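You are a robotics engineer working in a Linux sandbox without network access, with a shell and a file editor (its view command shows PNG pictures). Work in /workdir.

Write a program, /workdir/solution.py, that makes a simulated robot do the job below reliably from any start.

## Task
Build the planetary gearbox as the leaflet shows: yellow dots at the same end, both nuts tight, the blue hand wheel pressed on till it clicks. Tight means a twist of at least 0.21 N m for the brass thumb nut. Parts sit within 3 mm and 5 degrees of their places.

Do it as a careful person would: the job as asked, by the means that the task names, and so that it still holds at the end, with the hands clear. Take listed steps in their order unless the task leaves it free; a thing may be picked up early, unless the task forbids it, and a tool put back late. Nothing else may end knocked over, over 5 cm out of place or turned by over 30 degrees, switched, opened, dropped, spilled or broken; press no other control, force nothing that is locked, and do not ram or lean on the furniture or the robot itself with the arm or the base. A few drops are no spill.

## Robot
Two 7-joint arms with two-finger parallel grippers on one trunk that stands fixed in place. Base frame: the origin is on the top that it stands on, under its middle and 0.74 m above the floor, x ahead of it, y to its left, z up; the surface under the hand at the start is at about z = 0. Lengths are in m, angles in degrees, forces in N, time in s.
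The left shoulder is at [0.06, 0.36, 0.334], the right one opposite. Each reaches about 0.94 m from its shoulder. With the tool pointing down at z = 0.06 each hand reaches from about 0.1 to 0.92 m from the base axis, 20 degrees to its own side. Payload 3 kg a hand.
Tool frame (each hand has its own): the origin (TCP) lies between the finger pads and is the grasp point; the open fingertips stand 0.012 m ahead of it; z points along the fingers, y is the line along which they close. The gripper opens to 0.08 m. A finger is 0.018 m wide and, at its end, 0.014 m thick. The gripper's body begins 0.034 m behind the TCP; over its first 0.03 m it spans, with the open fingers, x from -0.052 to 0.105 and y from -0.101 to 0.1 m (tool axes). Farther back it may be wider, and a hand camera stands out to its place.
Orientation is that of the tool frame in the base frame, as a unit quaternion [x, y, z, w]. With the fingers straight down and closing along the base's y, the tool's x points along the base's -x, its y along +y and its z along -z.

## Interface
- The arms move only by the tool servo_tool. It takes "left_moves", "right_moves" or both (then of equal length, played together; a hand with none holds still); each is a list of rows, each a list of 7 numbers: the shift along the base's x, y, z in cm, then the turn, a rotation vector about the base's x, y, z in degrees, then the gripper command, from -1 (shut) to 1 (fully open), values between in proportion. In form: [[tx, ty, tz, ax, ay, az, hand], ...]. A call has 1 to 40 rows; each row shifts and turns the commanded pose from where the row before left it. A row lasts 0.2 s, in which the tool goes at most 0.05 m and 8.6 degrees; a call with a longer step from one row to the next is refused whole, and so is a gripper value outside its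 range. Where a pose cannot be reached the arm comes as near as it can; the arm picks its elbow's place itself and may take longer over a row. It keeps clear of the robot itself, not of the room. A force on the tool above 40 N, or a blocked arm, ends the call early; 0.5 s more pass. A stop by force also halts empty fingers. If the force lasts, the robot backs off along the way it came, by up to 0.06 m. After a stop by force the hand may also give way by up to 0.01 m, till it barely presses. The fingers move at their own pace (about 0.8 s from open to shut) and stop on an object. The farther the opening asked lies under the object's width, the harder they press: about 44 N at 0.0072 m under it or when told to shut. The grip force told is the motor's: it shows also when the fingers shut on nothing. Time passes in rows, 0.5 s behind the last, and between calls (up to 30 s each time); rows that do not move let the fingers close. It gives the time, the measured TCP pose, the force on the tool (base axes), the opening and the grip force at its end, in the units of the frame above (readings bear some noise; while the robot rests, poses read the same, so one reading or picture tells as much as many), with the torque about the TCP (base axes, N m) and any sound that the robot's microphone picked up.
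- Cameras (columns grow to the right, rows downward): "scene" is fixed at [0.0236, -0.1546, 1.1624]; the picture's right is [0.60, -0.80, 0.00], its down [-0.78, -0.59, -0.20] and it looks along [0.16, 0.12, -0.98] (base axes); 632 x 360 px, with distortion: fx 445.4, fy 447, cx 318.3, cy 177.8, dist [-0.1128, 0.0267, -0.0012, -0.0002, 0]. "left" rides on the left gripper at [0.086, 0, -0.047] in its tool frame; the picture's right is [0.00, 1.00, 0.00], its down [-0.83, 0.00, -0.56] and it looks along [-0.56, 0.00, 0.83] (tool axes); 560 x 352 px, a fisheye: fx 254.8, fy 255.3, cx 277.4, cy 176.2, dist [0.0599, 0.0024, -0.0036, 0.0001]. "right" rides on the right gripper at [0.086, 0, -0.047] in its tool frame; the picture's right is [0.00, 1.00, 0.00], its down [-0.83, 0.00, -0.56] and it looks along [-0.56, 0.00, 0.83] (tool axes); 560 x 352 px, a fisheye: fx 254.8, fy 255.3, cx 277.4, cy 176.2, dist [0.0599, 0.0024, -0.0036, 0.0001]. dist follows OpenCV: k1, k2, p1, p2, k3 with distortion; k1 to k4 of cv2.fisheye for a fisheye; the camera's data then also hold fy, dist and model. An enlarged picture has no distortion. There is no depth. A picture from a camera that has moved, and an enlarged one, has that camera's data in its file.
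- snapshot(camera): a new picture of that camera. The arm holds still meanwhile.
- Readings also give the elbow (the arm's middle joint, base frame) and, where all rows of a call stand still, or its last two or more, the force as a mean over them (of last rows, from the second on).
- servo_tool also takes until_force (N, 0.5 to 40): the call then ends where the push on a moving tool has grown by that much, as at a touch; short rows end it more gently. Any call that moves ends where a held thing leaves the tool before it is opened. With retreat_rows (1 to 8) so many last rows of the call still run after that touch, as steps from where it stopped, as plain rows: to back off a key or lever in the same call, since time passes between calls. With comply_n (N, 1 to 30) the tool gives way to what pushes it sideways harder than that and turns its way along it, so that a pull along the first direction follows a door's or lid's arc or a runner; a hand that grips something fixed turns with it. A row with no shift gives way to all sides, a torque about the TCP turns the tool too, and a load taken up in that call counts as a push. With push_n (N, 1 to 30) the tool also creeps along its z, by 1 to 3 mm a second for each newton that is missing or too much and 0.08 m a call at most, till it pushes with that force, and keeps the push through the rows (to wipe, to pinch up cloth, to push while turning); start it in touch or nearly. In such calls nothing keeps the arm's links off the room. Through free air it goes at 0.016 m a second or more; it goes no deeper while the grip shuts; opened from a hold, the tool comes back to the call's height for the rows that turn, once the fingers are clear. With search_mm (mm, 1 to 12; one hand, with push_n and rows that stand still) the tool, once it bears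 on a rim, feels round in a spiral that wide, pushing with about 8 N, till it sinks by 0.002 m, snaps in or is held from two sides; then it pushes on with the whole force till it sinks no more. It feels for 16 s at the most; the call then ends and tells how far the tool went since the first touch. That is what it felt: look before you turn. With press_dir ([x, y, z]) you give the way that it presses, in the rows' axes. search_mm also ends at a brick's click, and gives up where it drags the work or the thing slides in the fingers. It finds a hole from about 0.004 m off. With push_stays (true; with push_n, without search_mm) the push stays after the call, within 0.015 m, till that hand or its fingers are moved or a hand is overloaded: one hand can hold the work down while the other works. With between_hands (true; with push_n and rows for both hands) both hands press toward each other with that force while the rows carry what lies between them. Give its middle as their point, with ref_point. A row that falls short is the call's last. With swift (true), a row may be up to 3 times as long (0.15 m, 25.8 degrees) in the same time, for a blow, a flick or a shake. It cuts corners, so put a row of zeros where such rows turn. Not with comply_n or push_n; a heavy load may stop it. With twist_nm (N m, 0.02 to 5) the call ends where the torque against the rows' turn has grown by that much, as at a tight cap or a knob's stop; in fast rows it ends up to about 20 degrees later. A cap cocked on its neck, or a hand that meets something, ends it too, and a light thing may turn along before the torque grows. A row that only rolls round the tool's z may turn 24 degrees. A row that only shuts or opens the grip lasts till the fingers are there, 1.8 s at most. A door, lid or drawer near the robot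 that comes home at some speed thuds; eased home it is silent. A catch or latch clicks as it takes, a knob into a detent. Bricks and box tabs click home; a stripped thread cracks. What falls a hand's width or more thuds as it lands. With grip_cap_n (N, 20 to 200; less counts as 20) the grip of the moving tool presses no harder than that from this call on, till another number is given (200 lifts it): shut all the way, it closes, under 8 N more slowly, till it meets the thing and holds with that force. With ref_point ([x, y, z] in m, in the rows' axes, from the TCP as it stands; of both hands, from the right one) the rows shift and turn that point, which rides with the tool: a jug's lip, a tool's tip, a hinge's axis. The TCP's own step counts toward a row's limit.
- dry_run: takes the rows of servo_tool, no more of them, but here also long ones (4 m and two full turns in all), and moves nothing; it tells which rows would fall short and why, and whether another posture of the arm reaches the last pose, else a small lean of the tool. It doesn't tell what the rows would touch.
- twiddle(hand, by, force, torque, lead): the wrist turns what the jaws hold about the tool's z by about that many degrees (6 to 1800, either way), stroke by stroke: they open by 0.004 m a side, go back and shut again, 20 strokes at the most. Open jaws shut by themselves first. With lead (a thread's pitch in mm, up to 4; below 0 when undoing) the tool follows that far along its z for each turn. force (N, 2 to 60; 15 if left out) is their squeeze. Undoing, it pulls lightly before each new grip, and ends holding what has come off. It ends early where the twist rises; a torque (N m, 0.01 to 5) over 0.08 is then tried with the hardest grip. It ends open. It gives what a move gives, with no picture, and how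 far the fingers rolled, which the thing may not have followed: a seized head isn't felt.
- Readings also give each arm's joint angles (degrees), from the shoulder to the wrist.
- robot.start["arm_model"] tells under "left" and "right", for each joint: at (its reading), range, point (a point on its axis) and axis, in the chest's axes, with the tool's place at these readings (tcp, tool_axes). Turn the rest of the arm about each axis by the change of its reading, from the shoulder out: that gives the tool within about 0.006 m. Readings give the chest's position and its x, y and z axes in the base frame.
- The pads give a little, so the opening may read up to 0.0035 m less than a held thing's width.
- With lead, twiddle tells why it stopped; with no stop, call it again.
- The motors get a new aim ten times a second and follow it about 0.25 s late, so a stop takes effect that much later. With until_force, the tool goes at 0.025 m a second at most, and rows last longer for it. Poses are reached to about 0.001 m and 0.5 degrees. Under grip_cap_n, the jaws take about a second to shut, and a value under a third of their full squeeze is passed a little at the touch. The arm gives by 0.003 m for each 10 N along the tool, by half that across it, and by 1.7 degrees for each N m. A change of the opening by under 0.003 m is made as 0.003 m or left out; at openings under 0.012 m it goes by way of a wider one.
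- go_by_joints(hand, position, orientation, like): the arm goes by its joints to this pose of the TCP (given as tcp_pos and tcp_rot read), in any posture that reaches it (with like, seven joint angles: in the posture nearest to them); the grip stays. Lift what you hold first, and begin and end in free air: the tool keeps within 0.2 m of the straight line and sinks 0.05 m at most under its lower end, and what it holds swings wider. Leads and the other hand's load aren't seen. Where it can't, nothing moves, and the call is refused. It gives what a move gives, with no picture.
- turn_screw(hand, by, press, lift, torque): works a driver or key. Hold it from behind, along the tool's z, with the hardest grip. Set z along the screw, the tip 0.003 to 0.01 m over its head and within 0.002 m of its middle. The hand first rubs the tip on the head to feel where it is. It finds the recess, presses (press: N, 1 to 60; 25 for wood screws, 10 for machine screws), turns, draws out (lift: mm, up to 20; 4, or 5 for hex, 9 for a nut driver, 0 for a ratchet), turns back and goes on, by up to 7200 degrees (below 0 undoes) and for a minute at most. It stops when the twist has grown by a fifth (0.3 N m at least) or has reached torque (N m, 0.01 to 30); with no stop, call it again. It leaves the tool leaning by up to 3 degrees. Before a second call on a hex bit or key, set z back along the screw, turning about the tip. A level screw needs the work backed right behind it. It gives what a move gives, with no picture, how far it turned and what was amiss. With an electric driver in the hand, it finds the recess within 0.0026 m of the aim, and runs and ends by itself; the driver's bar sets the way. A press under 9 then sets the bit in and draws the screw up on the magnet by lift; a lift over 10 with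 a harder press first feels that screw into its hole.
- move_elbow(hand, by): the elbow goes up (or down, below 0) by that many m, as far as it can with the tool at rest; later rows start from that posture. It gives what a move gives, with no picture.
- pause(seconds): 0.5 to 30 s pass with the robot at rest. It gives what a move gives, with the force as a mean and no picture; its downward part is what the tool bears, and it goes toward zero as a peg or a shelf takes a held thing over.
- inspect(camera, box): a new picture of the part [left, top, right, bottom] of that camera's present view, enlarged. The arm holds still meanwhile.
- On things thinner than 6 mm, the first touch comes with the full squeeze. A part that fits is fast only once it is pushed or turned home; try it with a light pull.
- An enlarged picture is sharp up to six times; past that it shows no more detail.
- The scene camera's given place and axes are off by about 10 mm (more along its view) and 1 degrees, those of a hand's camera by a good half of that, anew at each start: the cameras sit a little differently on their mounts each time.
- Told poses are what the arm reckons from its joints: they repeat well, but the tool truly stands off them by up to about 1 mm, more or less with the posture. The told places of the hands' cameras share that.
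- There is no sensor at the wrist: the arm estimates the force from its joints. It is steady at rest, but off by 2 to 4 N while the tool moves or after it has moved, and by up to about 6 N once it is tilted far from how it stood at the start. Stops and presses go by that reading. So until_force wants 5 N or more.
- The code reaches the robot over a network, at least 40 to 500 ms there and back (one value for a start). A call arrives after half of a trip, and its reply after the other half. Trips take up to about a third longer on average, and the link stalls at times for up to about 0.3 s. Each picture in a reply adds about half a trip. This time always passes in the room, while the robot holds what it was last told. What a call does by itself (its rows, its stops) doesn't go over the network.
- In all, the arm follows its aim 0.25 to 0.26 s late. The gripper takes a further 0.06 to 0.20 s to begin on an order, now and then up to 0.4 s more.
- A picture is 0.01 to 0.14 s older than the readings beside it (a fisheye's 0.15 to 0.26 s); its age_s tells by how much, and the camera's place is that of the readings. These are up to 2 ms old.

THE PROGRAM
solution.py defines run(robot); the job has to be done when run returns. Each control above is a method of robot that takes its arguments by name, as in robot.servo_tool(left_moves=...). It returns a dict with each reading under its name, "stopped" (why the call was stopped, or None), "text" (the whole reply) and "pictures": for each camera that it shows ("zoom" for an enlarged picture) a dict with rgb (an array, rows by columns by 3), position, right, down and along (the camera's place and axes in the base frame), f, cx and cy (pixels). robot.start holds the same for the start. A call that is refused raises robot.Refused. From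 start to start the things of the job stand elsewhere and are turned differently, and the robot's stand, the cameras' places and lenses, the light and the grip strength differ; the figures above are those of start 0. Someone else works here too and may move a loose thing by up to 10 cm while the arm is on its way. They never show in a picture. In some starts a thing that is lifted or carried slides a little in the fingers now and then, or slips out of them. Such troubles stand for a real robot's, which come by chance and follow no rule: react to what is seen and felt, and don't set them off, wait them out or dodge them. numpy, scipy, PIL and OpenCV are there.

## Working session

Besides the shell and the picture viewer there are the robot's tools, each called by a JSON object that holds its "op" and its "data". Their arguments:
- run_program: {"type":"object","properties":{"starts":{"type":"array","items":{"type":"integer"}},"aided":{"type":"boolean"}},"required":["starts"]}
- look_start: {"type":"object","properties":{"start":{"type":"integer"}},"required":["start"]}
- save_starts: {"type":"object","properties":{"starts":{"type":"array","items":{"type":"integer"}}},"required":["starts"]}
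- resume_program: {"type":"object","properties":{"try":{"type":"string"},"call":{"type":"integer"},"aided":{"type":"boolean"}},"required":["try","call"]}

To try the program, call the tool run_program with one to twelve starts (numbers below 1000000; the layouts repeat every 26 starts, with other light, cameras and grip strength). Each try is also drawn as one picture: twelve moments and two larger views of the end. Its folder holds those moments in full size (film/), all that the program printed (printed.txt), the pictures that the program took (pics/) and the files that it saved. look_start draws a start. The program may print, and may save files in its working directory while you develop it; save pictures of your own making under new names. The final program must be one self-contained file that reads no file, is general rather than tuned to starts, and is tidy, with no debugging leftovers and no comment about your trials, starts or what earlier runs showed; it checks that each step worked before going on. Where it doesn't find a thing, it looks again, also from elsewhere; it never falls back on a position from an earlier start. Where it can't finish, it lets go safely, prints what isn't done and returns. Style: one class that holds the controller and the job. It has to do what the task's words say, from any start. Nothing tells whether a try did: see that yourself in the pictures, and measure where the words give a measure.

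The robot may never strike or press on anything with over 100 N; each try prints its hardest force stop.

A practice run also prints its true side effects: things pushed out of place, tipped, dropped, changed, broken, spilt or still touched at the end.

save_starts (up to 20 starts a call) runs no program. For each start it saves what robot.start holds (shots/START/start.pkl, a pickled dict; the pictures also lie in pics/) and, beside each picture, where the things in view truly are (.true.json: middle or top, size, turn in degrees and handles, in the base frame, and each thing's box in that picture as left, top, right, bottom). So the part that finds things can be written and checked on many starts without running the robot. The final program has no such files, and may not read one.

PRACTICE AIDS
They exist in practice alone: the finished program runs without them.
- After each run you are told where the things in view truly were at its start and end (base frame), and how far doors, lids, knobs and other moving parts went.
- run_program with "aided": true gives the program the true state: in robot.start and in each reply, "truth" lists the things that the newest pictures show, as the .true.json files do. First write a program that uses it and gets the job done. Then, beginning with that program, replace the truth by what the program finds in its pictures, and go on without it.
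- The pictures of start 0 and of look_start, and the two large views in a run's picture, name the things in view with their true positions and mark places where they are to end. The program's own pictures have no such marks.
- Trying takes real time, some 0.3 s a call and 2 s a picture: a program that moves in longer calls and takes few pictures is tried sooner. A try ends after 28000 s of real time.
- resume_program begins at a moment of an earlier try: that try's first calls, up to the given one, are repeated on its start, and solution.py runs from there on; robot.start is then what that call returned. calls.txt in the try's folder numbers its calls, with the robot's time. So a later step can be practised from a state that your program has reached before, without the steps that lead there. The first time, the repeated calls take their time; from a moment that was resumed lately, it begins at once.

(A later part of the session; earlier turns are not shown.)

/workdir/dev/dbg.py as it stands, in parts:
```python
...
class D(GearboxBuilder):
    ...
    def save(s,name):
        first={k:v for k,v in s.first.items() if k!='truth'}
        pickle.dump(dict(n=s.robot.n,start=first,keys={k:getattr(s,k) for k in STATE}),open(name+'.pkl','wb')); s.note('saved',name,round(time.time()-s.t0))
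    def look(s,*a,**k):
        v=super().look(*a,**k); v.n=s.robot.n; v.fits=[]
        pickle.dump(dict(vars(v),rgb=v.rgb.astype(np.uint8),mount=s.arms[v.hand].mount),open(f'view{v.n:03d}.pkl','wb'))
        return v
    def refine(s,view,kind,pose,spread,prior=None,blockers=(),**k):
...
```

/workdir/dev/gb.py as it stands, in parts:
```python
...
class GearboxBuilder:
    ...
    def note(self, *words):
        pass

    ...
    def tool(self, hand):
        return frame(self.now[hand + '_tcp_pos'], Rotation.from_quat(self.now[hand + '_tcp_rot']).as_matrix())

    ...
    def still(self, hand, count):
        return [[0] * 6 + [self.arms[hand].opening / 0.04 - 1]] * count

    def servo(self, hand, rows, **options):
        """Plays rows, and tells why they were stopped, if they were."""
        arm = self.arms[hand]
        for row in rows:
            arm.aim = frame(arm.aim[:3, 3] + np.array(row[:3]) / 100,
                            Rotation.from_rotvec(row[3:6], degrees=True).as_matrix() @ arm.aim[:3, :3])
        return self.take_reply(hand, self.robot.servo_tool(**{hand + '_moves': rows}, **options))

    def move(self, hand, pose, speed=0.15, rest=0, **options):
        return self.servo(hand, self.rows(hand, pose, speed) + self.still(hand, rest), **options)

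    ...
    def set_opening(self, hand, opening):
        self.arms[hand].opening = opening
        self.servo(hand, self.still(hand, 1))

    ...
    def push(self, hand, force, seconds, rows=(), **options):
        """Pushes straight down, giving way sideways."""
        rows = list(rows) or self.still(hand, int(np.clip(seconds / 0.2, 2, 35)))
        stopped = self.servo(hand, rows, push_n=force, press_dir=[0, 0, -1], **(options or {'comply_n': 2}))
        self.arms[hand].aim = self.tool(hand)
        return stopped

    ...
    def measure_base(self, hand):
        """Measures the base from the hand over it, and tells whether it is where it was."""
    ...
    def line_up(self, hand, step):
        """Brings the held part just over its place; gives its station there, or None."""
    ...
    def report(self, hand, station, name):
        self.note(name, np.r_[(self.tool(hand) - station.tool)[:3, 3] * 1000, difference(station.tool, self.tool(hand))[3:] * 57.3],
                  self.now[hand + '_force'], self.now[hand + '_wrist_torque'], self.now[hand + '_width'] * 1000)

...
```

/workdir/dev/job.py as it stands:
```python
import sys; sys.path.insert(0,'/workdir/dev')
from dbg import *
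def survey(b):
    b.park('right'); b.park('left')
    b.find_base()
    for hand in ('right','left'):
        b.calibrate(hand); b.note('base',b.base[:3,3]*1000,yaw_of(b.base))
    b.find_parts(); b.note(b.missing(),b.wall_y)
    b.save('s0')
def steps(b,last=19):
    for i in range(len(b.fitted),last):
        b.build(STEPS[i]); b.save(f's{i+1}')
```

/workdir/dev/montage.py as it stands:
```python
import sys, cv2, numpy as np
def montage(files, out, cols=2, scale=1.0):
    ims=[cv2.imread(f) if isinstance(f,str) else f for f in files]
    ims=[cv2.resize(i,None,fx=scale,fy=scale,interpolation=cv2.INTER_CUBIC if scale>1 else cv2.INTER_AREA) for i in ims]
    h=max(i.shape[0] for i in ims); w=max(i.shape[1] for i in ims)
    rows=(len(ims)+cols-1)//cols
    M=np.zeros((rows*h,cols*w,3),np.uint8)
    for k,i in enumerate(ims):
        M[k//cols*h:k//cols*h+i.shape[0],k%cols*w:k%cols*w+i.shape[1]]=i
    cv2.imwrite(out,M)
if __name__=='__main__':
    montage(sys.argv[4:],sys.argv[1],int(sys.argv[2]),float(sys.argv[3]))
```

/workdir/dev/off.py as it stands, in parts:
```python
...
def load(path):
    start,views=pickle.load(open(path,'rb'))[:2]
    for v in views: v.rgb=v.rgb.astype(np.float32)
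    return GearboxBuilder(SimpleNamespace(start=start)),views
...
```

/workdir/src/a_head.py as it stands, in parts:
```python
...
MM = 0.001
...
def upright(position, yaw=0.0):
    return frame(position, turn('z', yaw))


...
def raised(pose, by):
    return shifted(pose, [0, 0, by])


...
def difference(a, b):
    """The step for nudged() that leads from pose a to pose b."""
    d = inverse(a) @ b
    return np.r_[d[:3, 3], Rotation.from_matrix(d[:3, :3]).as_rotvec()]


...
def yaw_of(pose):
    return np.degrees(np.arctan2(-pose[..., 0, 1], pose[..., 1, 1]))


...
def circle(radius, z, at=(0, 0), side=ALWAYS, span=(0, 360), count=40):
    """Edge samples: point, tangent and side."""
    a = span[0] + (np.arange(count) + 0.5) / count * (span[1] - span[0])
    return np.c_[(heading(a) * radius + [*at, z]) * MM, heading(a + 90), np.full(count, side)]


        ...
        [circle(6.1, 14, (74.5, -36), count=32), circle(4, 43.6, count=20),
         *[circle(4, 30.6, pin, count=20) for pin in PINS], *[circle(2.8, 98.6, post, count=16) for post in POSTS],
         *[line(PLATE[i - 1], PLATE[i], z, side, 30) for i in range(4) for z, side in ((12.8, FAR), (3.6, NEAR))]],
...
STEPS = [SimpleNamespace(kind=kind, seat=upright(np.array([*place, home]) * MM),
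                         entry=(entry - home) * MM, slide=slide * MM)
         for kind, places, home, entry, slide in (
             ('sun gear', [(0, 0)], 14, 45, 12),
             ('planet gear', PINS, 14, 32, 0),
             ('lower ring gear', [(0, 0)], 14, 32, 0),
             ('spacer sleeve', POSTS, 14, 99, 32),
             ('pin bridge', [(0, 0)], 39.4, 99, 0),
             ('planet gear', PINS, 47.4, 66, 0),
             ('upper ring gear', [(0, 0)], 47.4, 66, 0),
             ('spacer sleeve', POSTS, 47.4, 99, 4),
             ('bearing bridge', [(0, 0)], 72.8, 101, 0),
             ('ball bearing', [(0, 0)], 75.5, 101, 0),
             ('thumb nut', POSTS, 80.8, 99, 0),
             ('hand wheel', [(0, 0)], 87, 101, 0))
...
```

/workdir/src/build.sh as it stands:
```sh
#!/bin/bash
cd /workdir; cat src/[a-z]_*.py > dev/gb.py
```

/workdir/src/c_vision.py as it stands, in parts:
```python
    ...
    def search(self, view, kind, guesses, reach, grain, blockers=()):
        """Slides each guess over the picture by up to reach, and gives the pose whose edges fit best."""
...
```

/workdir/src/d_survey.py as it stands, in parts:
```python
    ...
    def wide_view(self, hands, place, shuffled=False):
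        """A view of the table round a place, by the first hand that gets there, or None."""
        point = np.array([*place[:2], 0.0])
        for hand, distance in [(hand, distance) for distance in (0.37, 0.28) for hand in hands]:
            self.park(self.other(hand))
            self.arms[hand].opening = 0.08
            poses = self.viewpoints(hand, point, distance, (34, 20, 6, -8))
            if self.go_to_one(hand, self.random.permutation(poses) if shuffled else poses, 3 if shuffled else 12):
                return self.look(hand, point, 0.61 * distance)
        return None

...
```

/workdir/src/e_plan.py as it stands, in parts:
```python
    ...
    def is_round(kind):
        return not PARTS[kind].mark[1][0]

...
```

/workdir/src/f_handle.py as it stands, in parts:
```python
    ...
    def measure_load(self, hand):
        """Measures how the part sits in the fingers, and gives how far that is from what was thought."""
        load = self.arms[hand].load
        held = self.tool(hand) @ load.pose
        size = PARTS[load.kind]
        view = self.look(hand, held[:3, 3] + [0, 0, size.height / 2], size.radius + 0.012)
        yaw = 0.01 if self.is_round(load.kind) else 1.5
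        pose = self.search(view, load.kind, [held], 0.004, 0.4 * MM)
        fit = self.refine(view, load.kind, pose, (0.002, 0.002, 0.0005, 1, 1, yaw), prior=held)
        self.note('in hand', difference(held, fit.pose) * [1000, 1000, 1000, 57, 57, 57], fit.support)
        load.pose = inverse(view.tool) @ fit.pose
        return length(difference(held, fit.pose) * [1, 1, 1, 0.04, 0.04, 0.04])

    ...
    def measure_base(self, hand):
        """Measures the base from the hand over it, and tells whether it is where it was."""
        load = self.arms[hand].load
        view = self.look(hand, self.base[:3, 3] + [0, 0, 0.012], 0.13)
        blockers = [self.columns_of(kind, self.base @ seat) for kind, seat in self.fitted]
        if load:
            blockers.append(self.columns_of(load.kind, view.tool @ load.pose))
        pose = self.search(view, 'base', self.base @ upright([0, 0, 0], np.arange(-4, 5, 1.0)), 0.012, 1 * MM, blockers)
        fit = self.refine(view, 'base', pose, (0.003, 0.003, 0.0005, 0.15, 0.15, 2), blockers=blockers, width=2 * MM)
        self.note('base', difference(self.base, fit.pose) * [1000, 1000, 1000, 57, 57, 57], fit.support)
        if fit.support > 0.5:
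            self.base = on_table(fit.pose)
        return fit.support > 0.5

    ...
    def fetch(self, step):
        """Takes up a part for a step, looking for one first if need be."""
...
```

View /workdir/dev/m.png

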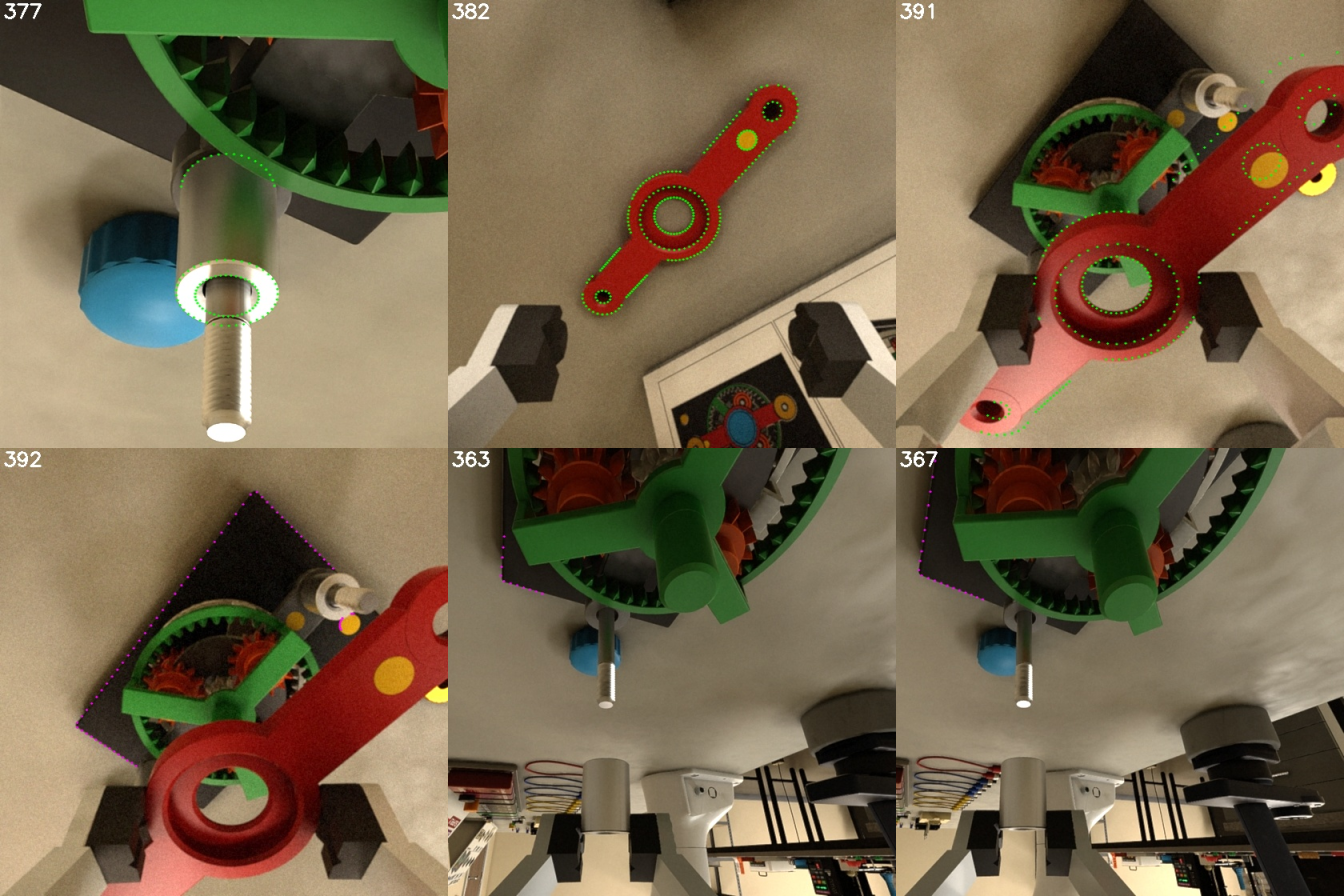

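```bash
cd /workdir; python - <<'E'
import re
def sub(f,a,b):
    s=open(f).read(); assert s.count(a)==1,(f,a,s.count(a)); open(f,'w').write(s.replace(a,b))
sub('src/a_head.py',"circle(2.8, 98.6, post, count=16)","circle(3.0, 98.8, post, count=16)")
sub('src/e_plan.py',"< 0.7]","< 0.55]")
sub('src/f_handle.py','''        yaw = 0.01 if self.is_round(load.kind) else 1.5
        pose = self.search(view, load.kind, [held], 0.004, 0.4 * MM)
        fit = self.refine(view, load.kind, pose, (0.002, 0.002, 0.0005, 1, 1, yaw), prior=held)
''','''        yaws = np.zeros(1) if self.is_round(load.kind) else np.arange(-12, 13.0)
        pose = self.search(view, load.kind, held @ upright([0, 0, 0], yaws), 0.004, 0.4 * MM)
        fit = self.refine(view, load.kind, pose, (0.002, 0.002, 0.0005, 1, 1, 5 if len(yaws) > 1 else 0.01), prior=held)
''')
sub('src/f_handle.py','''        pose = self.search(view, 'base', self.base @ upright([0, 0, 0], np.arange(-4, 5, 1.0)), 0.012, 1 * MM, blockers)
        fit = self.refine(view, 'base', pose, (0.003, 0.003, 0.0005, 0.15, 0.15, 2), blockers=blockers, width=2 * MM)
''','''        fit = self.refine(view, 'base', self.base, (0.002, 0.002, 0.0005, 0.15, 0.15, 1), blockers=blockers, width=2.5 * MM)
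        if fit.support < 0.75:
            pose = self.search(view, 'base', self.base @ upright([0, 0, 0], np.arange(-6, 7.0)), 0.015, 1 * MM, blockers)
            moved = self.refine(view, 'base', pose, (0.003, 0.003, 0.0005, 0.15, 0.15, 2), blockers=blockers, width=2 * MM)
            fit = moved if moved.support > fit.support + 0.1 else fit
''')
sub('src/d_survey.py',"            self.arms[hand].opening = 0.08\n","            self.arms[hand].opening = 0.0 if self.arms[hand].load else 0.08\n")
sub('dev/dbg.py',"        v=super().look(*a,**k); v.n=s.robot.n; v.fits=[]\n","        v=super().look(*a,**k); v.n=s.robot.n; v.fits=[]; v.truth=s.robot.last.get('truth')\n")
sub('dev/dbg.py',"            s.n+=1\n","            s.n+=1; s.last=r\n")
E
bash src/build.sh
cat > solution.py <<'E'
import sys; sys.path.insert(0,'/workdir/dev')
from job import *
def run(robot):
    b=D(robot,'/workdir/runs/028_start0/s14.pkl'); steps(b,16)
    b.fetch(STEPS[16]); b.save('nut')
E
```

```text
(no output)
```

{"op": "resume_program", "data": {"try": "028_start0", "call": 377, "aided": true}}

```text
start 0: the program ran to its end; ended at 622 s after 53 calls; force stops 0; side effects: pg nut0 is still touched; picture: runs/029_start0/film.png
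truly, at the start (base frame, m): gearbox base middle [0.322, -0.176, 0.049], turned -95.0 degrees; sun gear middle [0.148, -0.177, 0.01], turned -163.0 degrees; planet gear middle [0.146, -0.106, 0.01], turned 93.0 degrees; planet gear middle [0.082, 0.112, 0.01], turned 41.0 degrees; planet gear middle [0.113, 0.231, 0.01], turned -78.0 degrees; planet gear middle [0.236, 0.016, 0.01], turned 73.0 degrees; planet gear middle [0.205, 0.101, 0.01], turned -20.0 degrees; planet gear middle [0.285, 0.104, 0.01], turned -113.0 degrees; lower ring gear middle [0.429, 0.053, 0.032], turned -1.0 degrees; upper ring gear middle [0.434, -0.533, 0.027], turned 29.0 degrees; pin bridge middle [0.443, -0.113, 0.013], turned -86.0 degrees; bearing bridge middle [0.447, -0.318, 0.004], turned 105.0 degrees; spacer sleeve middle [0.182, -0.552, 0.013], turned -77.0 degrees; spacer sleeve middle [0.361, -0.369, 0.013], turned 50.0 degrees; spacer sleeve middle [0.203, -0.507, 0.013], turned -124.0 degrees; spacer sleeve middle [0.147, -0.253, 0.013], turned -114.0 degrees
truly, at the end (base frame, m): gearbox base middle [0.322, -0.176, 0.049], turned -95.0 degrees; sun gear middle [0.322, -0.176, 0.024], turned -162.0 degrees; planet gear middle [0.319, -0.203, 0.024], turned 128.0 degrees; planet gear middle [0.346, -0.165, 0.056], turned 1.0 degrees; planet gear middle [0.299, -0.161, 0.056], turned -47.0 degrees; planet gear middle [0.346, -0.165, 0.024], turned 152.0 degrees; planet gear middle [0.318, -0.203, 0.056], turned 146.0 degrees; planet gear middle [0.3, -0.161, 0.024], turned -64.0 degrees; lower ring gear middle [0.321, -0.176, 0.046], turned -6.0 degrees; upper ring gear middle [0.321, -0.176, 0.073], turned 85.0 degrees; pin bridge middle [0.321, -0.18, 0.052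], turned -95.0 degrees; bearing bridge middle [0.321, -0.18, 0.076], turned -95.0 degrees; spacer sleeve middle [0.316, -0.246, 0.026], turned 77.0 degrees; spacer sleeve middle [0.316, -0.246, 0.059], turned -88.0 degrees; spacer sleeve middle [0.327, -0.115, 0.059], turned 132.0 degrees; ball bearing middle [0.321, -0.176, 0.08], turned -47.0 degrees
```

```bash
cd /workdir; R=runs/029_start0; cut -c1-190 $R/log.txt; ls $R/fit*; python - <<'E'
import pickle,glob
for f in sorted(glob.glob('/workdir/runs/029_start0/view*.pkl')):
    d=pickle.load(open(f,'rb'))
    for t in d['truth'] or []:
        if any(k in t['name'] for k in ('wheel','nut','ball')): print(f[-7:-4],{k:v for k,v in t.items() if k!='box'})
E
```

```text
[377 551s] PLAN bearing bridge right 4.89 False [ 448.37 -322.32] [ -1.   7.   4. 151.  19.  34.  31.]
[382 561s] close bearing bridge [-0.03  0.81 -0.09] 0.86
[385 565s] at grip [ 0.16  0.02 -0.22] None
[386 566s] gripped 46.0 44.2 [-1.0, -1.3, 0.7]
[387 568s] station 2.3 0.0 [ 33. -14.   6. 167. -25.  32. -55.]
[391 572s] in hand [ 0.62  0.31 -0.96 -0.04  1.45  2.2 ] 0.79
[392 572s] base [-0.6  -0.18  0.01 -0.02 -0.01  0.01] 1.0
[394 574s] above [ 0.11  0.02 32.07  0.02 -0.1  -0.15] [-0.9, -1.1, -0.8] [-0.01, -0.06, 0.01] 46.0
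[395 578s] down0 [ 0.21 -0.38  3.27  0.02 -0.1  -0.15] [0.1, -0.8, 1.4] [0.08, 0.01, 0.04] 46.0
[396 580s] down0 [ 0.11 -0.18  0.07  0.02 -0.1  -0.15] [0.0, -1.9, 0.3] [0.15, -0.03, 0.09] 46.0
[399 582s] seated [ 0.03  0.43 -0.05 -0.2  -0.47  0.38] 0.75
[399 582s] saved s15 36
[399 582s] PLAN ball bearing left 3.14 False [ 244.39 -357.39] [ 35.  78.  71.  72. -73.  76. -57.]
[404 593s] close ball bearing [ 0.43 -0.15 -0.02] 0.82
[407 596s] at grip [-0.22  0.04 -0.1 ] None
[408 598s] gripped 33.4 44.3 [-0.9, 0.7, 0.3]
[409 599s] station 0.84 0.0 [ 57.  23.   8. 117.  -5.  40. -47.]
[414 604s] in hand [ 0.19  0.04  0.23 -0.05  0.05 -0.  ] 0.85
[415 604s] base [ 0.09 -0.17  0.04 -0.    0.03 -0.05] 0.94
[417 606s] above [-0.21 -0.28 29.73  0.    0.03  0.  ] [-0.5, 0.4, -1.3] [-0.15, -0.03, 0.1] 33.4
[418 610s] down0 [ 0.19 -0.38 -0.67  0.25  0.06 -0.41] [0.1, 0.2, 5.0] [-0.35, 0.01, 0.12] 33.4
[421 612s] seated [-0.43  0.25  0.13 -0.17  0.12 -0.  ] 0.63
[421 612s] saved s16 85
[421 612s] PLAN thumb nut left 1.39 False [ 204.67 -255.25] [ 41.  41.  39. 107. -36.  45. -21.]
[425 617s] close thumb nut [0.05 0.65 0.09] 0.9
[428 620s] at grip [ 0.18 -0.2   0.  ] None
[429 621s] gripped 27.0 43.7 [1.3, 0.8, 0.6]
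[430 622s] saved nut 94
runs/029_start0/fit382.jpg
runs/029_start0/fit391.jpg
runs/029_start0/fit392.jpg
runs/029_start0/fit399.jpg
runs/029_start0/fit404.jpg
runs/029_start0/fit414.jpg
runs/029_start0/fit415.jpg
runs/029_start0/fit421.jpg
runs/029_start0/fit425.jpg
```

```bash
cd /workdir; R=runs/029_start0; python dev/montage.py dev/m.png 3 0.9 $R/fit391.jpg $R/fit399.jpg $R/fit404.jpg $R/fit414.jpg $R/fit421.jpg $R/fit425.jpg
```

```text
(no output)
```

View /workdir/dev/m.png

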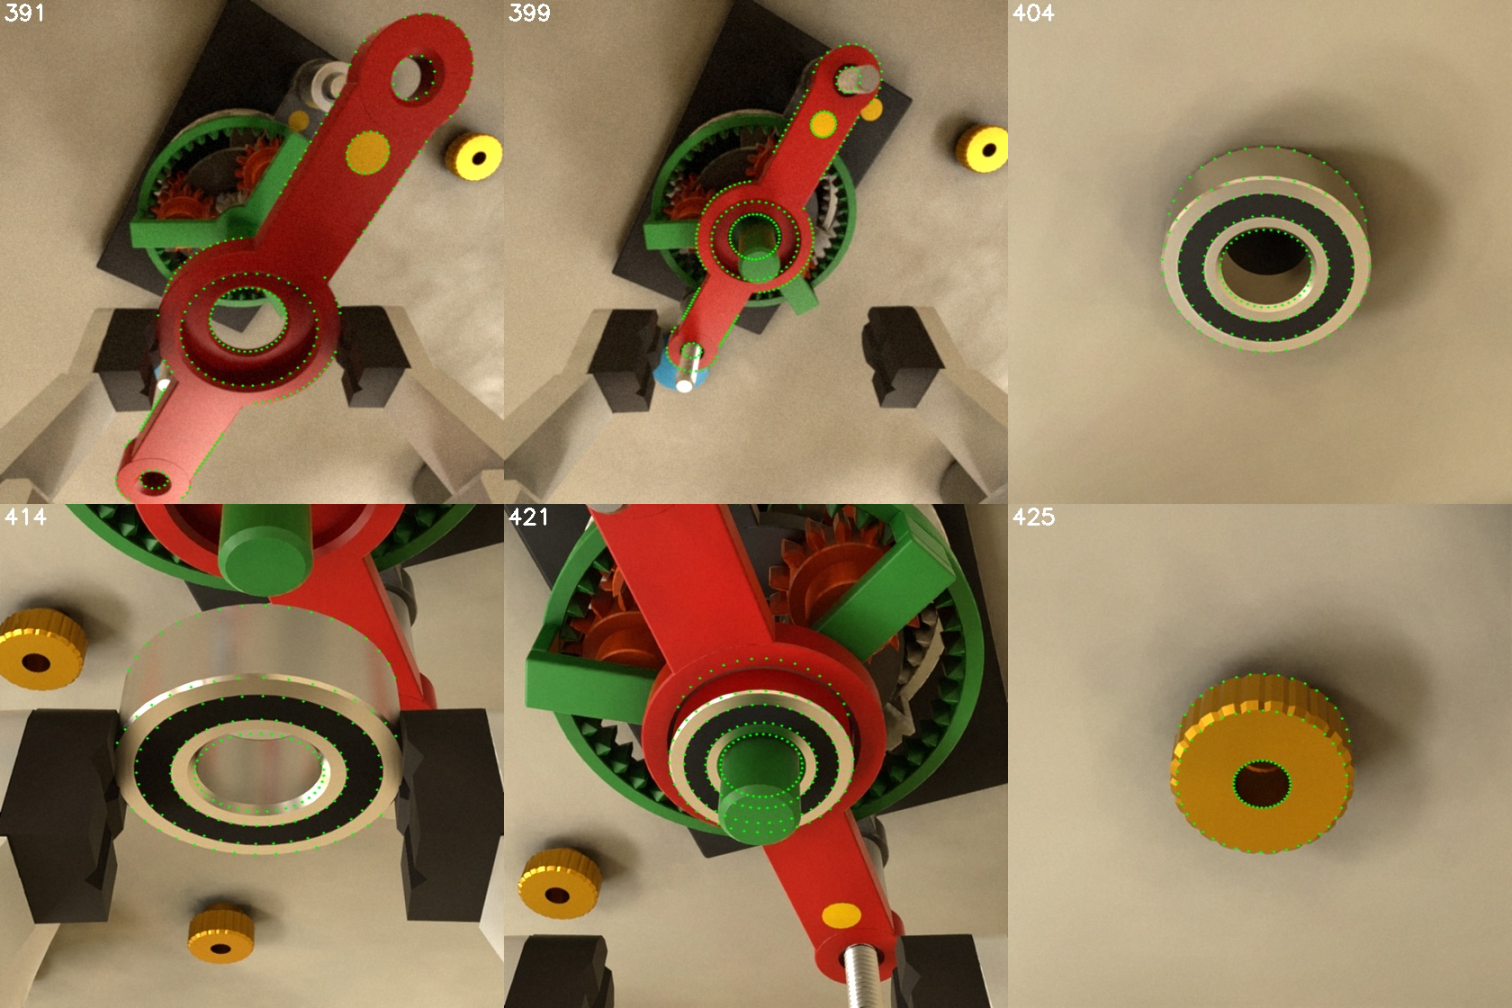

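```bash
cd /workdir; python - <<'E'
def sub(f,a,b):
    s=open(f).read(); assert s.count(a)>=1,(f,a,s.count(a)); open(f,'w').write(s.replace(a,b))
f='src/a_head.py'
sub(f,"39.4, 99","39.1, 99"); sub(f,"47.4, 66","47.1, 66"); sub(f,"47.4, 99","47.1, 99"); sub(f,"72.8, 101","72.2, 101"); sub(f,"75.5, 101","74.9, 101"); sub(f,"80.8, 99","80.2, 99")
E
bash src/build.sh
cat > solution.py <<'E'
import sys; sys.path.insert(0,'/workdir/dev')
from job import *
def run(robot):
    b=D(robot,'/workdir/runs/029_start0/nut.pkl'); step=STEPS[16]; hand='left'
    st=b.line_up(hand,step); b.report(hand,st,'above')
    b.push(hand,5,2); b.report(hand,st,'down')
    def see():
        p=b.base@step.seat
        v=b.look(hand,p[:3,3]+[0,0,.015],.035)
        g=b.search(v,'thumb nut',raised(p,np.arange(0,.022,.001)[:,None,None]*0+0)[None] if 0 else [raised(p,h) for h in np.arange(0,.022,.001)],0.0005,.4*MM)
        f=b.refine(v,'thumb nut',g,(.0007,.0007,.003,1,1,.01)); b.note('nut',difference(p,f.pose)*[1000,1000,1000,57,57,57],f.support)
    see()
    for by,kw in ((360,{}),(720,{}),(1800,{'torque':.3})):
        r=b.robot.twiddle(hand=hand,by=by,lead=1.25,**kw); b.now=r
        b.note(r['text'][:900],[k for k in r if not k.startswith(('left','right'))]); b.report(hand,st,'tw'); see()
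E
```

```text
(no output)
```

{"op": "resume_program", "data": {"try": "029_start0", "call": 430, "aided": true}}

```text
start 0: the program ran to its end; ended at 764 s after 15 calls; force stops 0; side effects: none; picture: runs/030_start0/film.png
truly, at the start (base frame, m): gearbox base middle [0.322, -0.176, 0.049], turned -95.0 degrees; sun gear middle [0.148, -0.177, 0.01], turned -163.0 degrees; planet gear middle [0.146, -0.106, 0.01], turned 93.0 degrees; planet gear middle [0.082, 0.112, 0.01], turned 41.0 degrees; planet gear middle [0.113, 0.231, 0.01], turned -78.0 degrees; planet gear middle [0.236, 0.016, 0.01], turned 73.0 degrees; planet gear middle [0.205, 0.101, 0.01], turned -20.0 degrees; planet gear middle [0.285, 0.104, 0.01], turned -113.0 degrees; lower ring gear middle [0.429, 0.053, 0.032], turned -1.0 degrees; upper ring gear middle [0.434, -0.533, 0.027], turned 29.0 degrees; pin bridge middle [0.443, -0.113, 0.013], turned -86.0 degrees; bearing bridge middle [0.447, -0.318, 0.004], turned 105.0 degrees; spacer sleeve middle [0.182, -0.552, 0.013], turned -77.0 degrees; spacer sleeve middle [0.361, -0.369, 0.013], turned 50.0 degrees; spacer sleeve middle [0.203, -0.507, 0.013], turned -124.0 degrees; spacer sleeve middle [0.147, -0.253, 0.013], turned -114.0 degrees
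truly, at the end (base frame, m): gearbox base middle [0.321, -0.177, 0.049], turned -95.0 degrees; planet gear middle [0.319, -0.203, 0.024], turned 128.0 degrees; planet gear middle [0.345, -0.165, 0.056], turned 1.0 degrees; planet gear middle [0.299, -0.161, 0.056], turned -48.0 degrees; planet gear middle [0.345, -0.165, 0.024], turned 151.0 degrees; planet gear middle [0.318, -0.203, 0.056], turned 146.0 degrees; lower ring gear middle [0.321, -0.176, 0.046], turned -7.0 degrees; upper ring gear middle [0.321, -0.176, 0.073], turned 85.0 degrees; pin bridge middle [0.32, -0.18, 0.052], turned -95.0 degrees; bearing bridge middle [0.321, -0.18, 0.076], turned -95.0 degrees; spacer sleeve middle [0.326, -0.115, 0.026], turned -94.0 degrees; spacer sleeve middle [0.315, -0.246, 0.027], turned 76.0 degrees; spacer sleeve middle [0.315, -0.246, 0.059], turned -88.0 degrees; spacer sleeve middle [0.327, -0.115, 0.059], turned 132.0 degrees; ball bearing middle [0.321, -0.177, 0.08], turned -47.0 degrees; brass thumb nut middle [0.315, -0.246, 0.089], turned -15.0 degrees
```

```bash
cd /workdir; R=runs/030_start0; cut -c1-1100 $R/log.txt | grep -v '^left_\|^right_\|^chest'; python dev/montage.py dev/m.png 3 0.8 $R/fit*.jpg
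```

```text
[430 621s] station 0.61 0.0 [ 58.  33.  10. 102.  -7.  46. -23.]
[434 625s] in hand [ 0.25  0.2   0.05 -0.07 -0.15  0.  ] 0.92
[435 625s] base [-0.14  0.14 -0.1   0.01  0.   -0.  ] 0.87
[437 627s] above [-0.05 -0.53 23.06 -0.07 -0.12  0.26] [0.4, 0.3, 0.6] [-0.13, -0.11, 0.17] 27.0
[438 629s] down [-0.15 -0.13 10.06  0.09 -0.12 -0.22] [0.8, 0.0, 0.1] [-0.1, 0.04, 0.21] 27.0
[439 629s] nut [ 0.13 -0.18 10.05 -0.07 -0.06  0.  ] 0.93
[440 649s] time_s: 648.6
fingers rolled: 360.0
strokes: 3 ['stopped', 'text', 'time_s', 'chest position', 'chest axes', 'fingers rolled', 'strokes', 'truth', 'pictures']
[440 649s] tw [   0.35    0.17    9.66    0.21    0.4  -179.91] [0.9, 0.1, 0.7] [-0.17, -0.06, 0.03] 42.2
[441 649s] nut [ 0.62 -0.11  7.05  0.05  0.04  0.  ] 0.92
[442 701s] time_s: 700.8
fingers rolled: 720.0
strokes: 5 ['stopped', 'text', 'time_s', 'chest position', 'chest axes', 'fingers rolled', 'strokes', 'truth', 'pictures']
[442 701s] tw [  -0.65   -0.23    7.26    0.28   -0.75 -179.43] [0.0, 0.6, 0.9] [-0.1, 0.04, 0.05] 42.6
[443 701s] nut [ 0.18 -0.9   4.18  0.14  0.38  0.  ] 0.96
[444 764s] time_s: 763.5
fingers rolled: 910.0
strokes: 6 ['stopped', 'text', 'time_s', 'chest position', 'chest axes', 'fingers rolled', 'strokes', 'truth', 'pictures']
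[444 764s] tw [  -0.85   -0.43    4.36    0.38   -0.85 -169.17] [-0.8, 1.3, -0.3] [-0.25, -0.11, 0.05] 42.6
[445 764s] nut [-0.4  -0.76  0.49  0.41  0.6   0.  ] 0.85
```

View /workdir/dev/m.png

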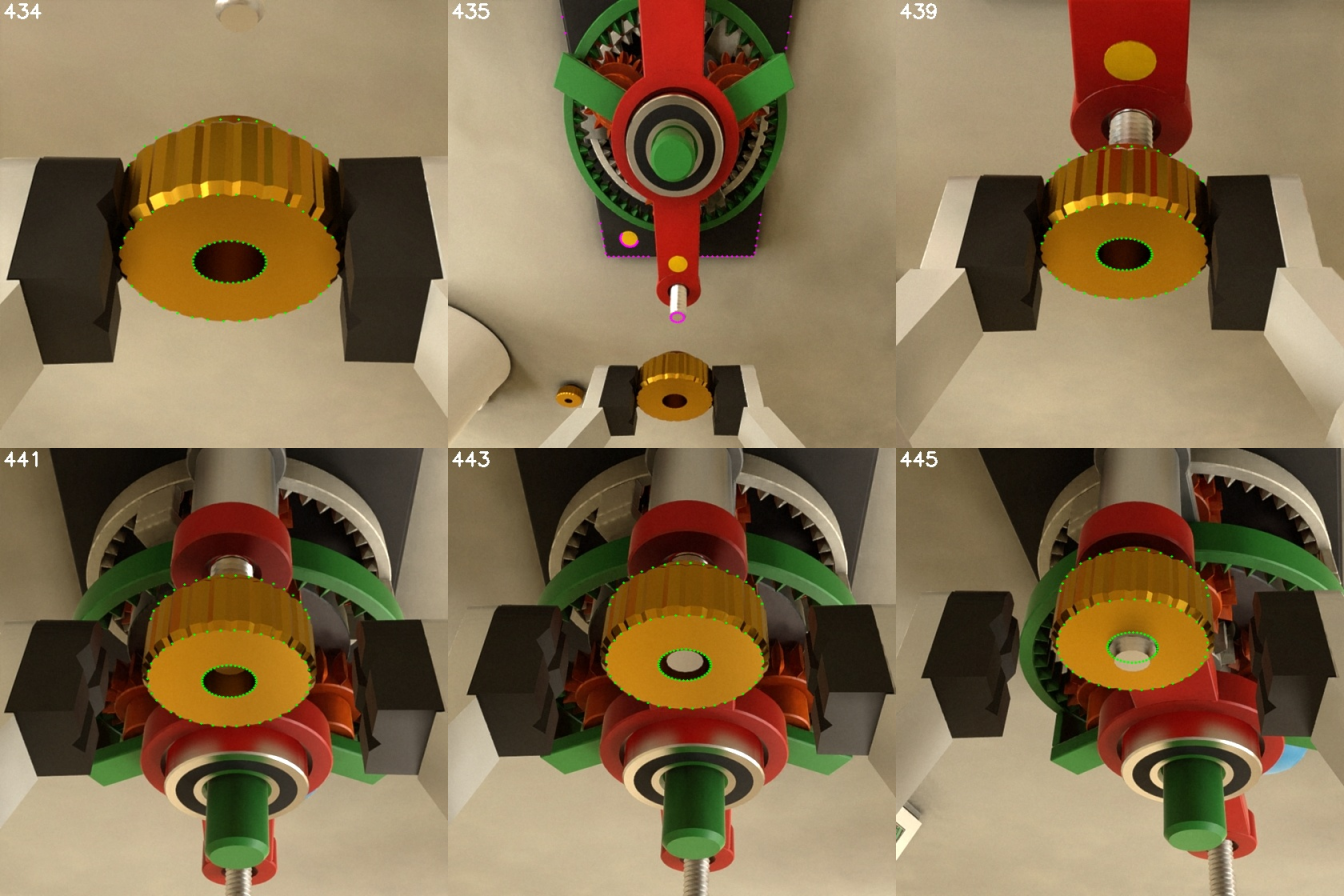

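```bash
cd /workdir; cat > solution.py <<'E'
import sys; sys.path.insert(0,'/workdir/dev')
from job import *
def run(robot):
    b=D(robot,'/workdir/runs/029_start0/nut.pkl'); step=STEPS[16]; hand='left'
    b.arms[hand].load=None
    def see():
        p=b.base@step.seat
        v=b.look(hand,p[:3,3]+[0,0,.015],.035)
        g=b.search(v,'thumb nut',[raised(p,h) for h in np.arange(0,.012,.001)],0.0015,.4*MM)
        f=b.refine(v,'thumb nut',g,(.0007,.0007,.003,1,1,.01)); b.note('nut',difference(p,f.pose)*[1000,1000,1000,57,57,57],f.support)
        b.measure_base(hand)
    see()
    for by,kw in ((720,{'torque':.3}),(90,{'torque':.3}),(90,{'torque':.4})):
        r=b.robot.twiddle(hand=hand,by=by,lead=1.5,**kw); b.now=r
        b.note({k:v for k,v in r.items() if k not in ('text','truth','pictures') and not k.startswith(('right','chest'))},r['text'][-400:].replace('\n','|')); see()
E
```

```text
(no output)
```

{"op": "resume_program", "data": {"try": "030_start0", "call": 445, "aided": true}}

```text
start 0: the program ran to its end; ended at 853 s after 11 calls; force stops 0; side effects: none; picture: runs/031_start0/film.png
truly, at the start (base frame, m): gearbox base middle [0.322, -0.176, 0.049], turned -95.0 degrees; sun gear middle [0.148, -0.177, 0.01], turned -163.0 degrees; planet gear middle [0.146, -0.106, 0.01], turned 93.0 degrees; planet gear middle [0.082, 0.112, 0.01], turned 41.0 degrees; planet gear middle [0.113, 0.231, 0.01], turned -78.0 degrees; planet gear middle [0.236, 0.016, 0.01], turned 73.0 degrees; planet gear middle [0.205, 0.101, 0.01], turned -20.0 degrees; planet gear middle [0.285, 0.104, 0.01], turned -113.0 degrees; lower ring gear middle [0.429, 0.053, 0.032], turned -1.0 degrees; upper ring gear middle [0.434, -0.533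, 0.027], turned 29.0 degrees; pin bridge middle [0.443, -0.113, 0.013], turned -86.0 degrees; bearing bridge middle [0.447, -0.318, 0.004], turned 105.0 degrees; spacer sleeve middle [0.182, -0.552, 0.013], turned -77.0 degrees; spacer sleeve middle [0.361, -0.369, 0.013], turned 50.0 degrees; spacer sleeve middle [0.203, -0.507, 0.013], turned -124.0 degrees; spacer sleeve middle [0.147, -0.253, 0.013], turned -114.0 degrees
truly, at the end (base frame, m): gearbox base middle [0.321, -0.177, 0.049], turned -95.0 degrees; planet gear middle [0.318, -0.203, 0.024], turned 128.0 degrees; planet gear middle [0.345, -0.165, 0.056], turned 0.0 degrees; planet gear middle [0.299, -0.161, 0.056], turned -48.0 degrees; planet gear middle [0.345, -0.165, 0.024], turned 151.0 degrees; planet gear middle [0.318, -0.203, 0.056], turned 146.0 degrees; planet gear middle [0.299, -0.161, 0.024], turned -64.0 degrees; lower ring gear middle [0.321, -0.177, 0.046], turned -7.0 degrees; upper ring gear middle [0.321, -0.176, 0.073], turned 85.0 degrees; pin bridge middle [0.32, -0.18, 0.052], turned -95.0 degrees; bearing bridge middle [0.321, -0.18, 0.076], turned -95.0 degrees; spacer sleeve middle [0.314, -0.246, 0.026], turned 76.0 degrees; spacer sleeve middle [0.314, -0.246, 0.059], turned -88.0 degrees; ball bearing middle [0.321, -0.177, 0.08], turned -47.0 degrees; brass thumb nut middle [0.314, -0.246, 0.087], turned -54.0 degrees; brass thumb nut middle [0.176, -0.436, 0.008], turned 70.0 degrees
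```

```bash
cd /workdir; R=runs/031_start0; cut -c1-1100 $R/log.txt; cat $R/calls.txt | tail -12 | cut -c1-200
```

```text
[431 764s] nut [-0.9  -0.29  0.24  0.49  0.7  -0.  ] 0.83
[432 764s] base [ 0.24 -0.39 -0.29 -0.04 -0.02 -0.33] 0.89
[433 826s] {'stopped': 'the twist at the wrist rose to the torque asked for', 'time_s': 825.9, 'left_tcp_pos': [0.3136, -0.247, 0.1013], 'left_tcp_rot': [0.896, 0.443, 0.005, 0.002], 'left_force': [-0.5, 1.0, 0.3], 'left_mean force': [-0.51, 0.97, 0.28], 'left_wrist_torque': [-0.08, -0.12, -0.03], 'left_width': 0.0414, 'left_grasp_force': 0.1, 'left_joint angles': [43.3, 39.9, 26.7, 101.4, -25.1, 44.5, -44.6], 'left_elbow': [0.223, 0.1551, 0.529], 'fingers rolled': 562.0, 'strokes': 6} -0.3, 0.85, 0.05]|right_wrist_torque: [0.0, 0.09, -0.03]|right_width: 0.0528|right_grasp_force: 0.2|right_joint angles: [0.4, -40.0, -0.2, 100.0, -0.1, 79.9, -30.0]|right_elbow: [-0.0799, -0.361, 0.6291]|chest position: [-0.0, 0.0002, 0.3341]|chest axes: [[1.0, 0.0, 0.0], [0.0, 1.0, 0.0], [0.0, 0.0, 1.0]]|fingers rolled: 562.0|strokes: 6|stopped: the twist at the wrist rose to the torque asked for
[434 826s] nut [ 0.4  -0.35 -0.3  -0.19 -0.24  0.  ] 0.88
[435 826s] base [-0.1  -0.17 -0.02 -0.02  0.02 -0.16] 0.97
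[436 836s] {'stopped': None, 'time_s': 836.1, 'left_tcp_pos': [0.3133, -0.2453, 0.1012], 'left_tcp_rot': [0.948, -0.319, 0.005, -0.002], 'left_force': [1.1, 0.1, 1.0], 'left_mean force': [1.06, 0.11, 1.06], 'left_wrist_torque': [-0.11, 0.04, 0.06], 'left_width': 0.0414, 'left_grasp_force': 0.0, 'left_joint angles': [30.6, 45.7, 41.8, 100.6, -40.0, 49.2, -126.1], 'left_elbow': [0.2638, 0.1759, 0.5111], 'fingers rolled': 90.0, 'strokes': 2} 088, 0.331]|right_force: [-0.3, 0.8, 0.1]|right_mean force: [-0.33, 0.82, 0.04]|right_wrist_torque: [0.0, 0.08, -0.03]|right_width: 0.0528|right_grasp_force: 0.0|right_joint angles: [0.4, -40.0, -0.2, 100.0, -0.1, 79.9, -30.0]|right_elbow: [-0.0799, -0.361, 0.6291]|chest position: [-0.0, 0.0002, 0.3341]|chest axes: [[1.0, 0.0, 0.0], [0.0, 1.0, 0.0], [0.0, 0.0, 1.0]]|fingers rolled: 90.0|strokes: 2
[437 836s] nut [ 0.56  0.35 -0.13 -0.08  0.11  0.  ] 0.85
[438 836s] base [-0.63 -0.94 -0.7  -0.03  0.11  0.12] 0.77
[439 853s] {'stopped': None, 'time_s': 853.2, 'left_tcp_pos': [0.3141, -0.2457, 0.1014], 'left_tcp_rot': [0.833, -0.553, 0.006, -0.002], 'left_force': [1.5, 0.3, 0.0], 'left_mean force': [1.52, 0.48, 0.0], 'left_wrist_torque': [-0.21, 0.06, 0.03], 'left_width': 0.0414, 'left_grasp_force': 0.1, 'left_joint angles': [27.4, 48.1, 46.0, 100.1, -44.4, 51.1, -153.9], 'left_elbow': [0.276, 0.1809, 0.502], 'fingers rolled': 90.0, 'strokes': 2} 88, 0.331]|right_force: [-0.3, 0.8, 0.1]|right_mean force: [-0.37, 0.82, 0.06]|right_wrist_torque: [0.01, 0.08, -0.03]|right_width: 0.0528|right_grasp_force: 0.1|right_joint angles: [0.4, -40.0, -0.2, 100.0, -0.1, 79.9, -30.0]|right_elbow: [-0.0799, -0.361, 0.6291]|chest position: [-0.0, 0.0002, 0.3341]|chest axes: [[1.0, 0.0, 0.0], [0.0, 1.0, 0.0], [0.0, 0.0, 1.0]]|fingers rolled: 90.0|strokes: 2
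[440 853s] nut [ 1.13  0.75  0.02 -0.17  0.27 -0.  ] 0.88
[441 853s] base [ 0.75  0.72 -0.09 -0.04  0.06 -0.1 ] 0.97
445 763.9 s inspect
446 764.6 s inspect
447 764.8 s inspect
448 825.9 s twiddle
449 826.0 s inspect
450 826.1 s inspect
451 836.1 s twiddle
452 836.2 s inspect
453 836.4 s inspect
454 853.2 s twiddle
455 853.3 s inspect
456 853.4 s inspect
```

```bash
cd /workdir; cat > solution.py <<'E'
import sys; sys.path.insert(0,'/workdir/dev')
from job import *
def run(robot):
    b=D(robot,'/workdir/runs/029_start0/nut.pkl'); step=STEPS[16]; hand='left'
    b.arms[hand].load=None; b.arms[hand].aim=b.tool(hand); b.arms[hand].opening=.042
    def tr():
        T=b.now.get('truth') or []; T=T['things'] if isinstance(T,dict) else T
        return [(t['name'][-4:],t.get('yaw'),t['centre'][2]) for t in T if ('nut' in t['name'] and t['centre'][2]>.05) or 'base' in t['name']]
    def roll(n,by,tag):
        for i in range(n):
            r=b.still(hand,1)[0]; b.servo(hand,[r[:5]+[by,r[6]]]+b.still(hand,2))
            b.note(tag,round(float(yaw_of(b.tool(hand))),1),b.now[hand+'_wrist_torque'],b.now[hand+'_force'],tr(),b.now.get('sound'),[k for k in b.now if 'ound' in k or 'hear' in k])
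    roll(3,3,'free+'); roll(3,-3,'free-')
    b.move(hand,raised(b.arms[hand].aim,-.004),.02)
    b.set_opening(hand,0.0); b.note(b.now[hand+'_width'],b.now[hand+'_grasp_force'],b.now[hand+'_wrist_torque'],tr())
    roll(10,-2,'tight'); roll(18,2,'undo')
E
```

```text
(no output)
```

{"op": "resume_program", "data": {"try": "031_start0", "call": 450, "aided": true}}

```text
start 0: the program ran to its end; ended at 868 s after 36 calls; force stops 0; side effects: pg nut0 is still touched; picture: runs/032_start0/film.png
truly, at the start (base frame, m): gearbox base middle [0.322, -0.176, 0.049], turned -95.0 degrees; sun gear middle [0.148, -0.177, 0.01], turned -163.0 degrees; planet gear middle [0.146, -0.106, 0.01], turned 93.0 degrees; planet gear middle [0.082, 0.112, 0.01], turned 41.0 degrees; planet gear middle [0.113, 0.231, 0.01], turned -78.0 degrees; planet gear middle [0.236, 0.016, 0.01], turned 73.0 degrees; planet gear middle [0.205, 0.101, 0.01], turned -20.0 degrees; planet gear middle [0.285, 0.104, 0.01], turned -113.0 degrees; lower ring gear middle [0.429, 0.053, 0.032], turned -1.0 degrees; upper ring gear middle [0.434, -0.533, 0.027], turned 29.0 degrees; pin bridge middle [0.443, -0.113, 0.013], turned -86.0 degrees; bearing bridge middle [0.447, -0.318, 0.004], turned 105.0 degrees; spacer sleeve middle [0.182, -0.552, 0.013], turned -77.0 degrees; spacer sleeve middle [0.361, -0.369, 0.013], turned 50.0 degrees; spacer sleeve middle [0.203, -0.507, 0.013], turned -124.0 degrees; spacer sleeve middle [0.147, -0.253, 0.013], turned -114.0 degrees
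truly, at the end (base frame, m): gearbox base middle [0.321, -0.177, 0.049], turned -95.0 degrees; planet gear middle [0.318, -0.203, 0.024], turned 128.0 degrees; planet gear middle [0.345, -0.165, 0.057], turned 1.0 degrees; planet gear middle [0.298, -0.161, 0.056], turned -48.0 degrees; planet gear middle [0.345, -0.165, 0.024], turned 151.0 degrees; planet gear middle [0.318, -0.203, 0.056], turned 146.0 degrees; lower ring gear middle [0.321, -0.176, 0.046], turned -7.0 degrees; upper ring gear middle [0.32, -0.176, 0.073], turned 85.0 degrees; pin bridge middle [0.32, -0.18, 0.052], turned -95.0 degrees; bearing bridge middle [0.32, -0.18, 0.076], turned -95.0 degrees; spacer sleeve middle [0.326, -0.115, 0.027], turned -94.0 degrees; spacer sleeve middle [0.314, -0.246, 0.026], turned 76.0 degrees; spacer sleeve middle [0.314, -0.246, 0.059], turned -88.0 degrees; spacer sleeve middle [0.326, -0.115, 0.06], turned 132.0 degrees; ball bearing middle [0.32, -0.177, 0.08], turned -47.0 degrees; brass thumb nut middle [0.314, -0.246, 0.087], turned -39.0 degrees
```

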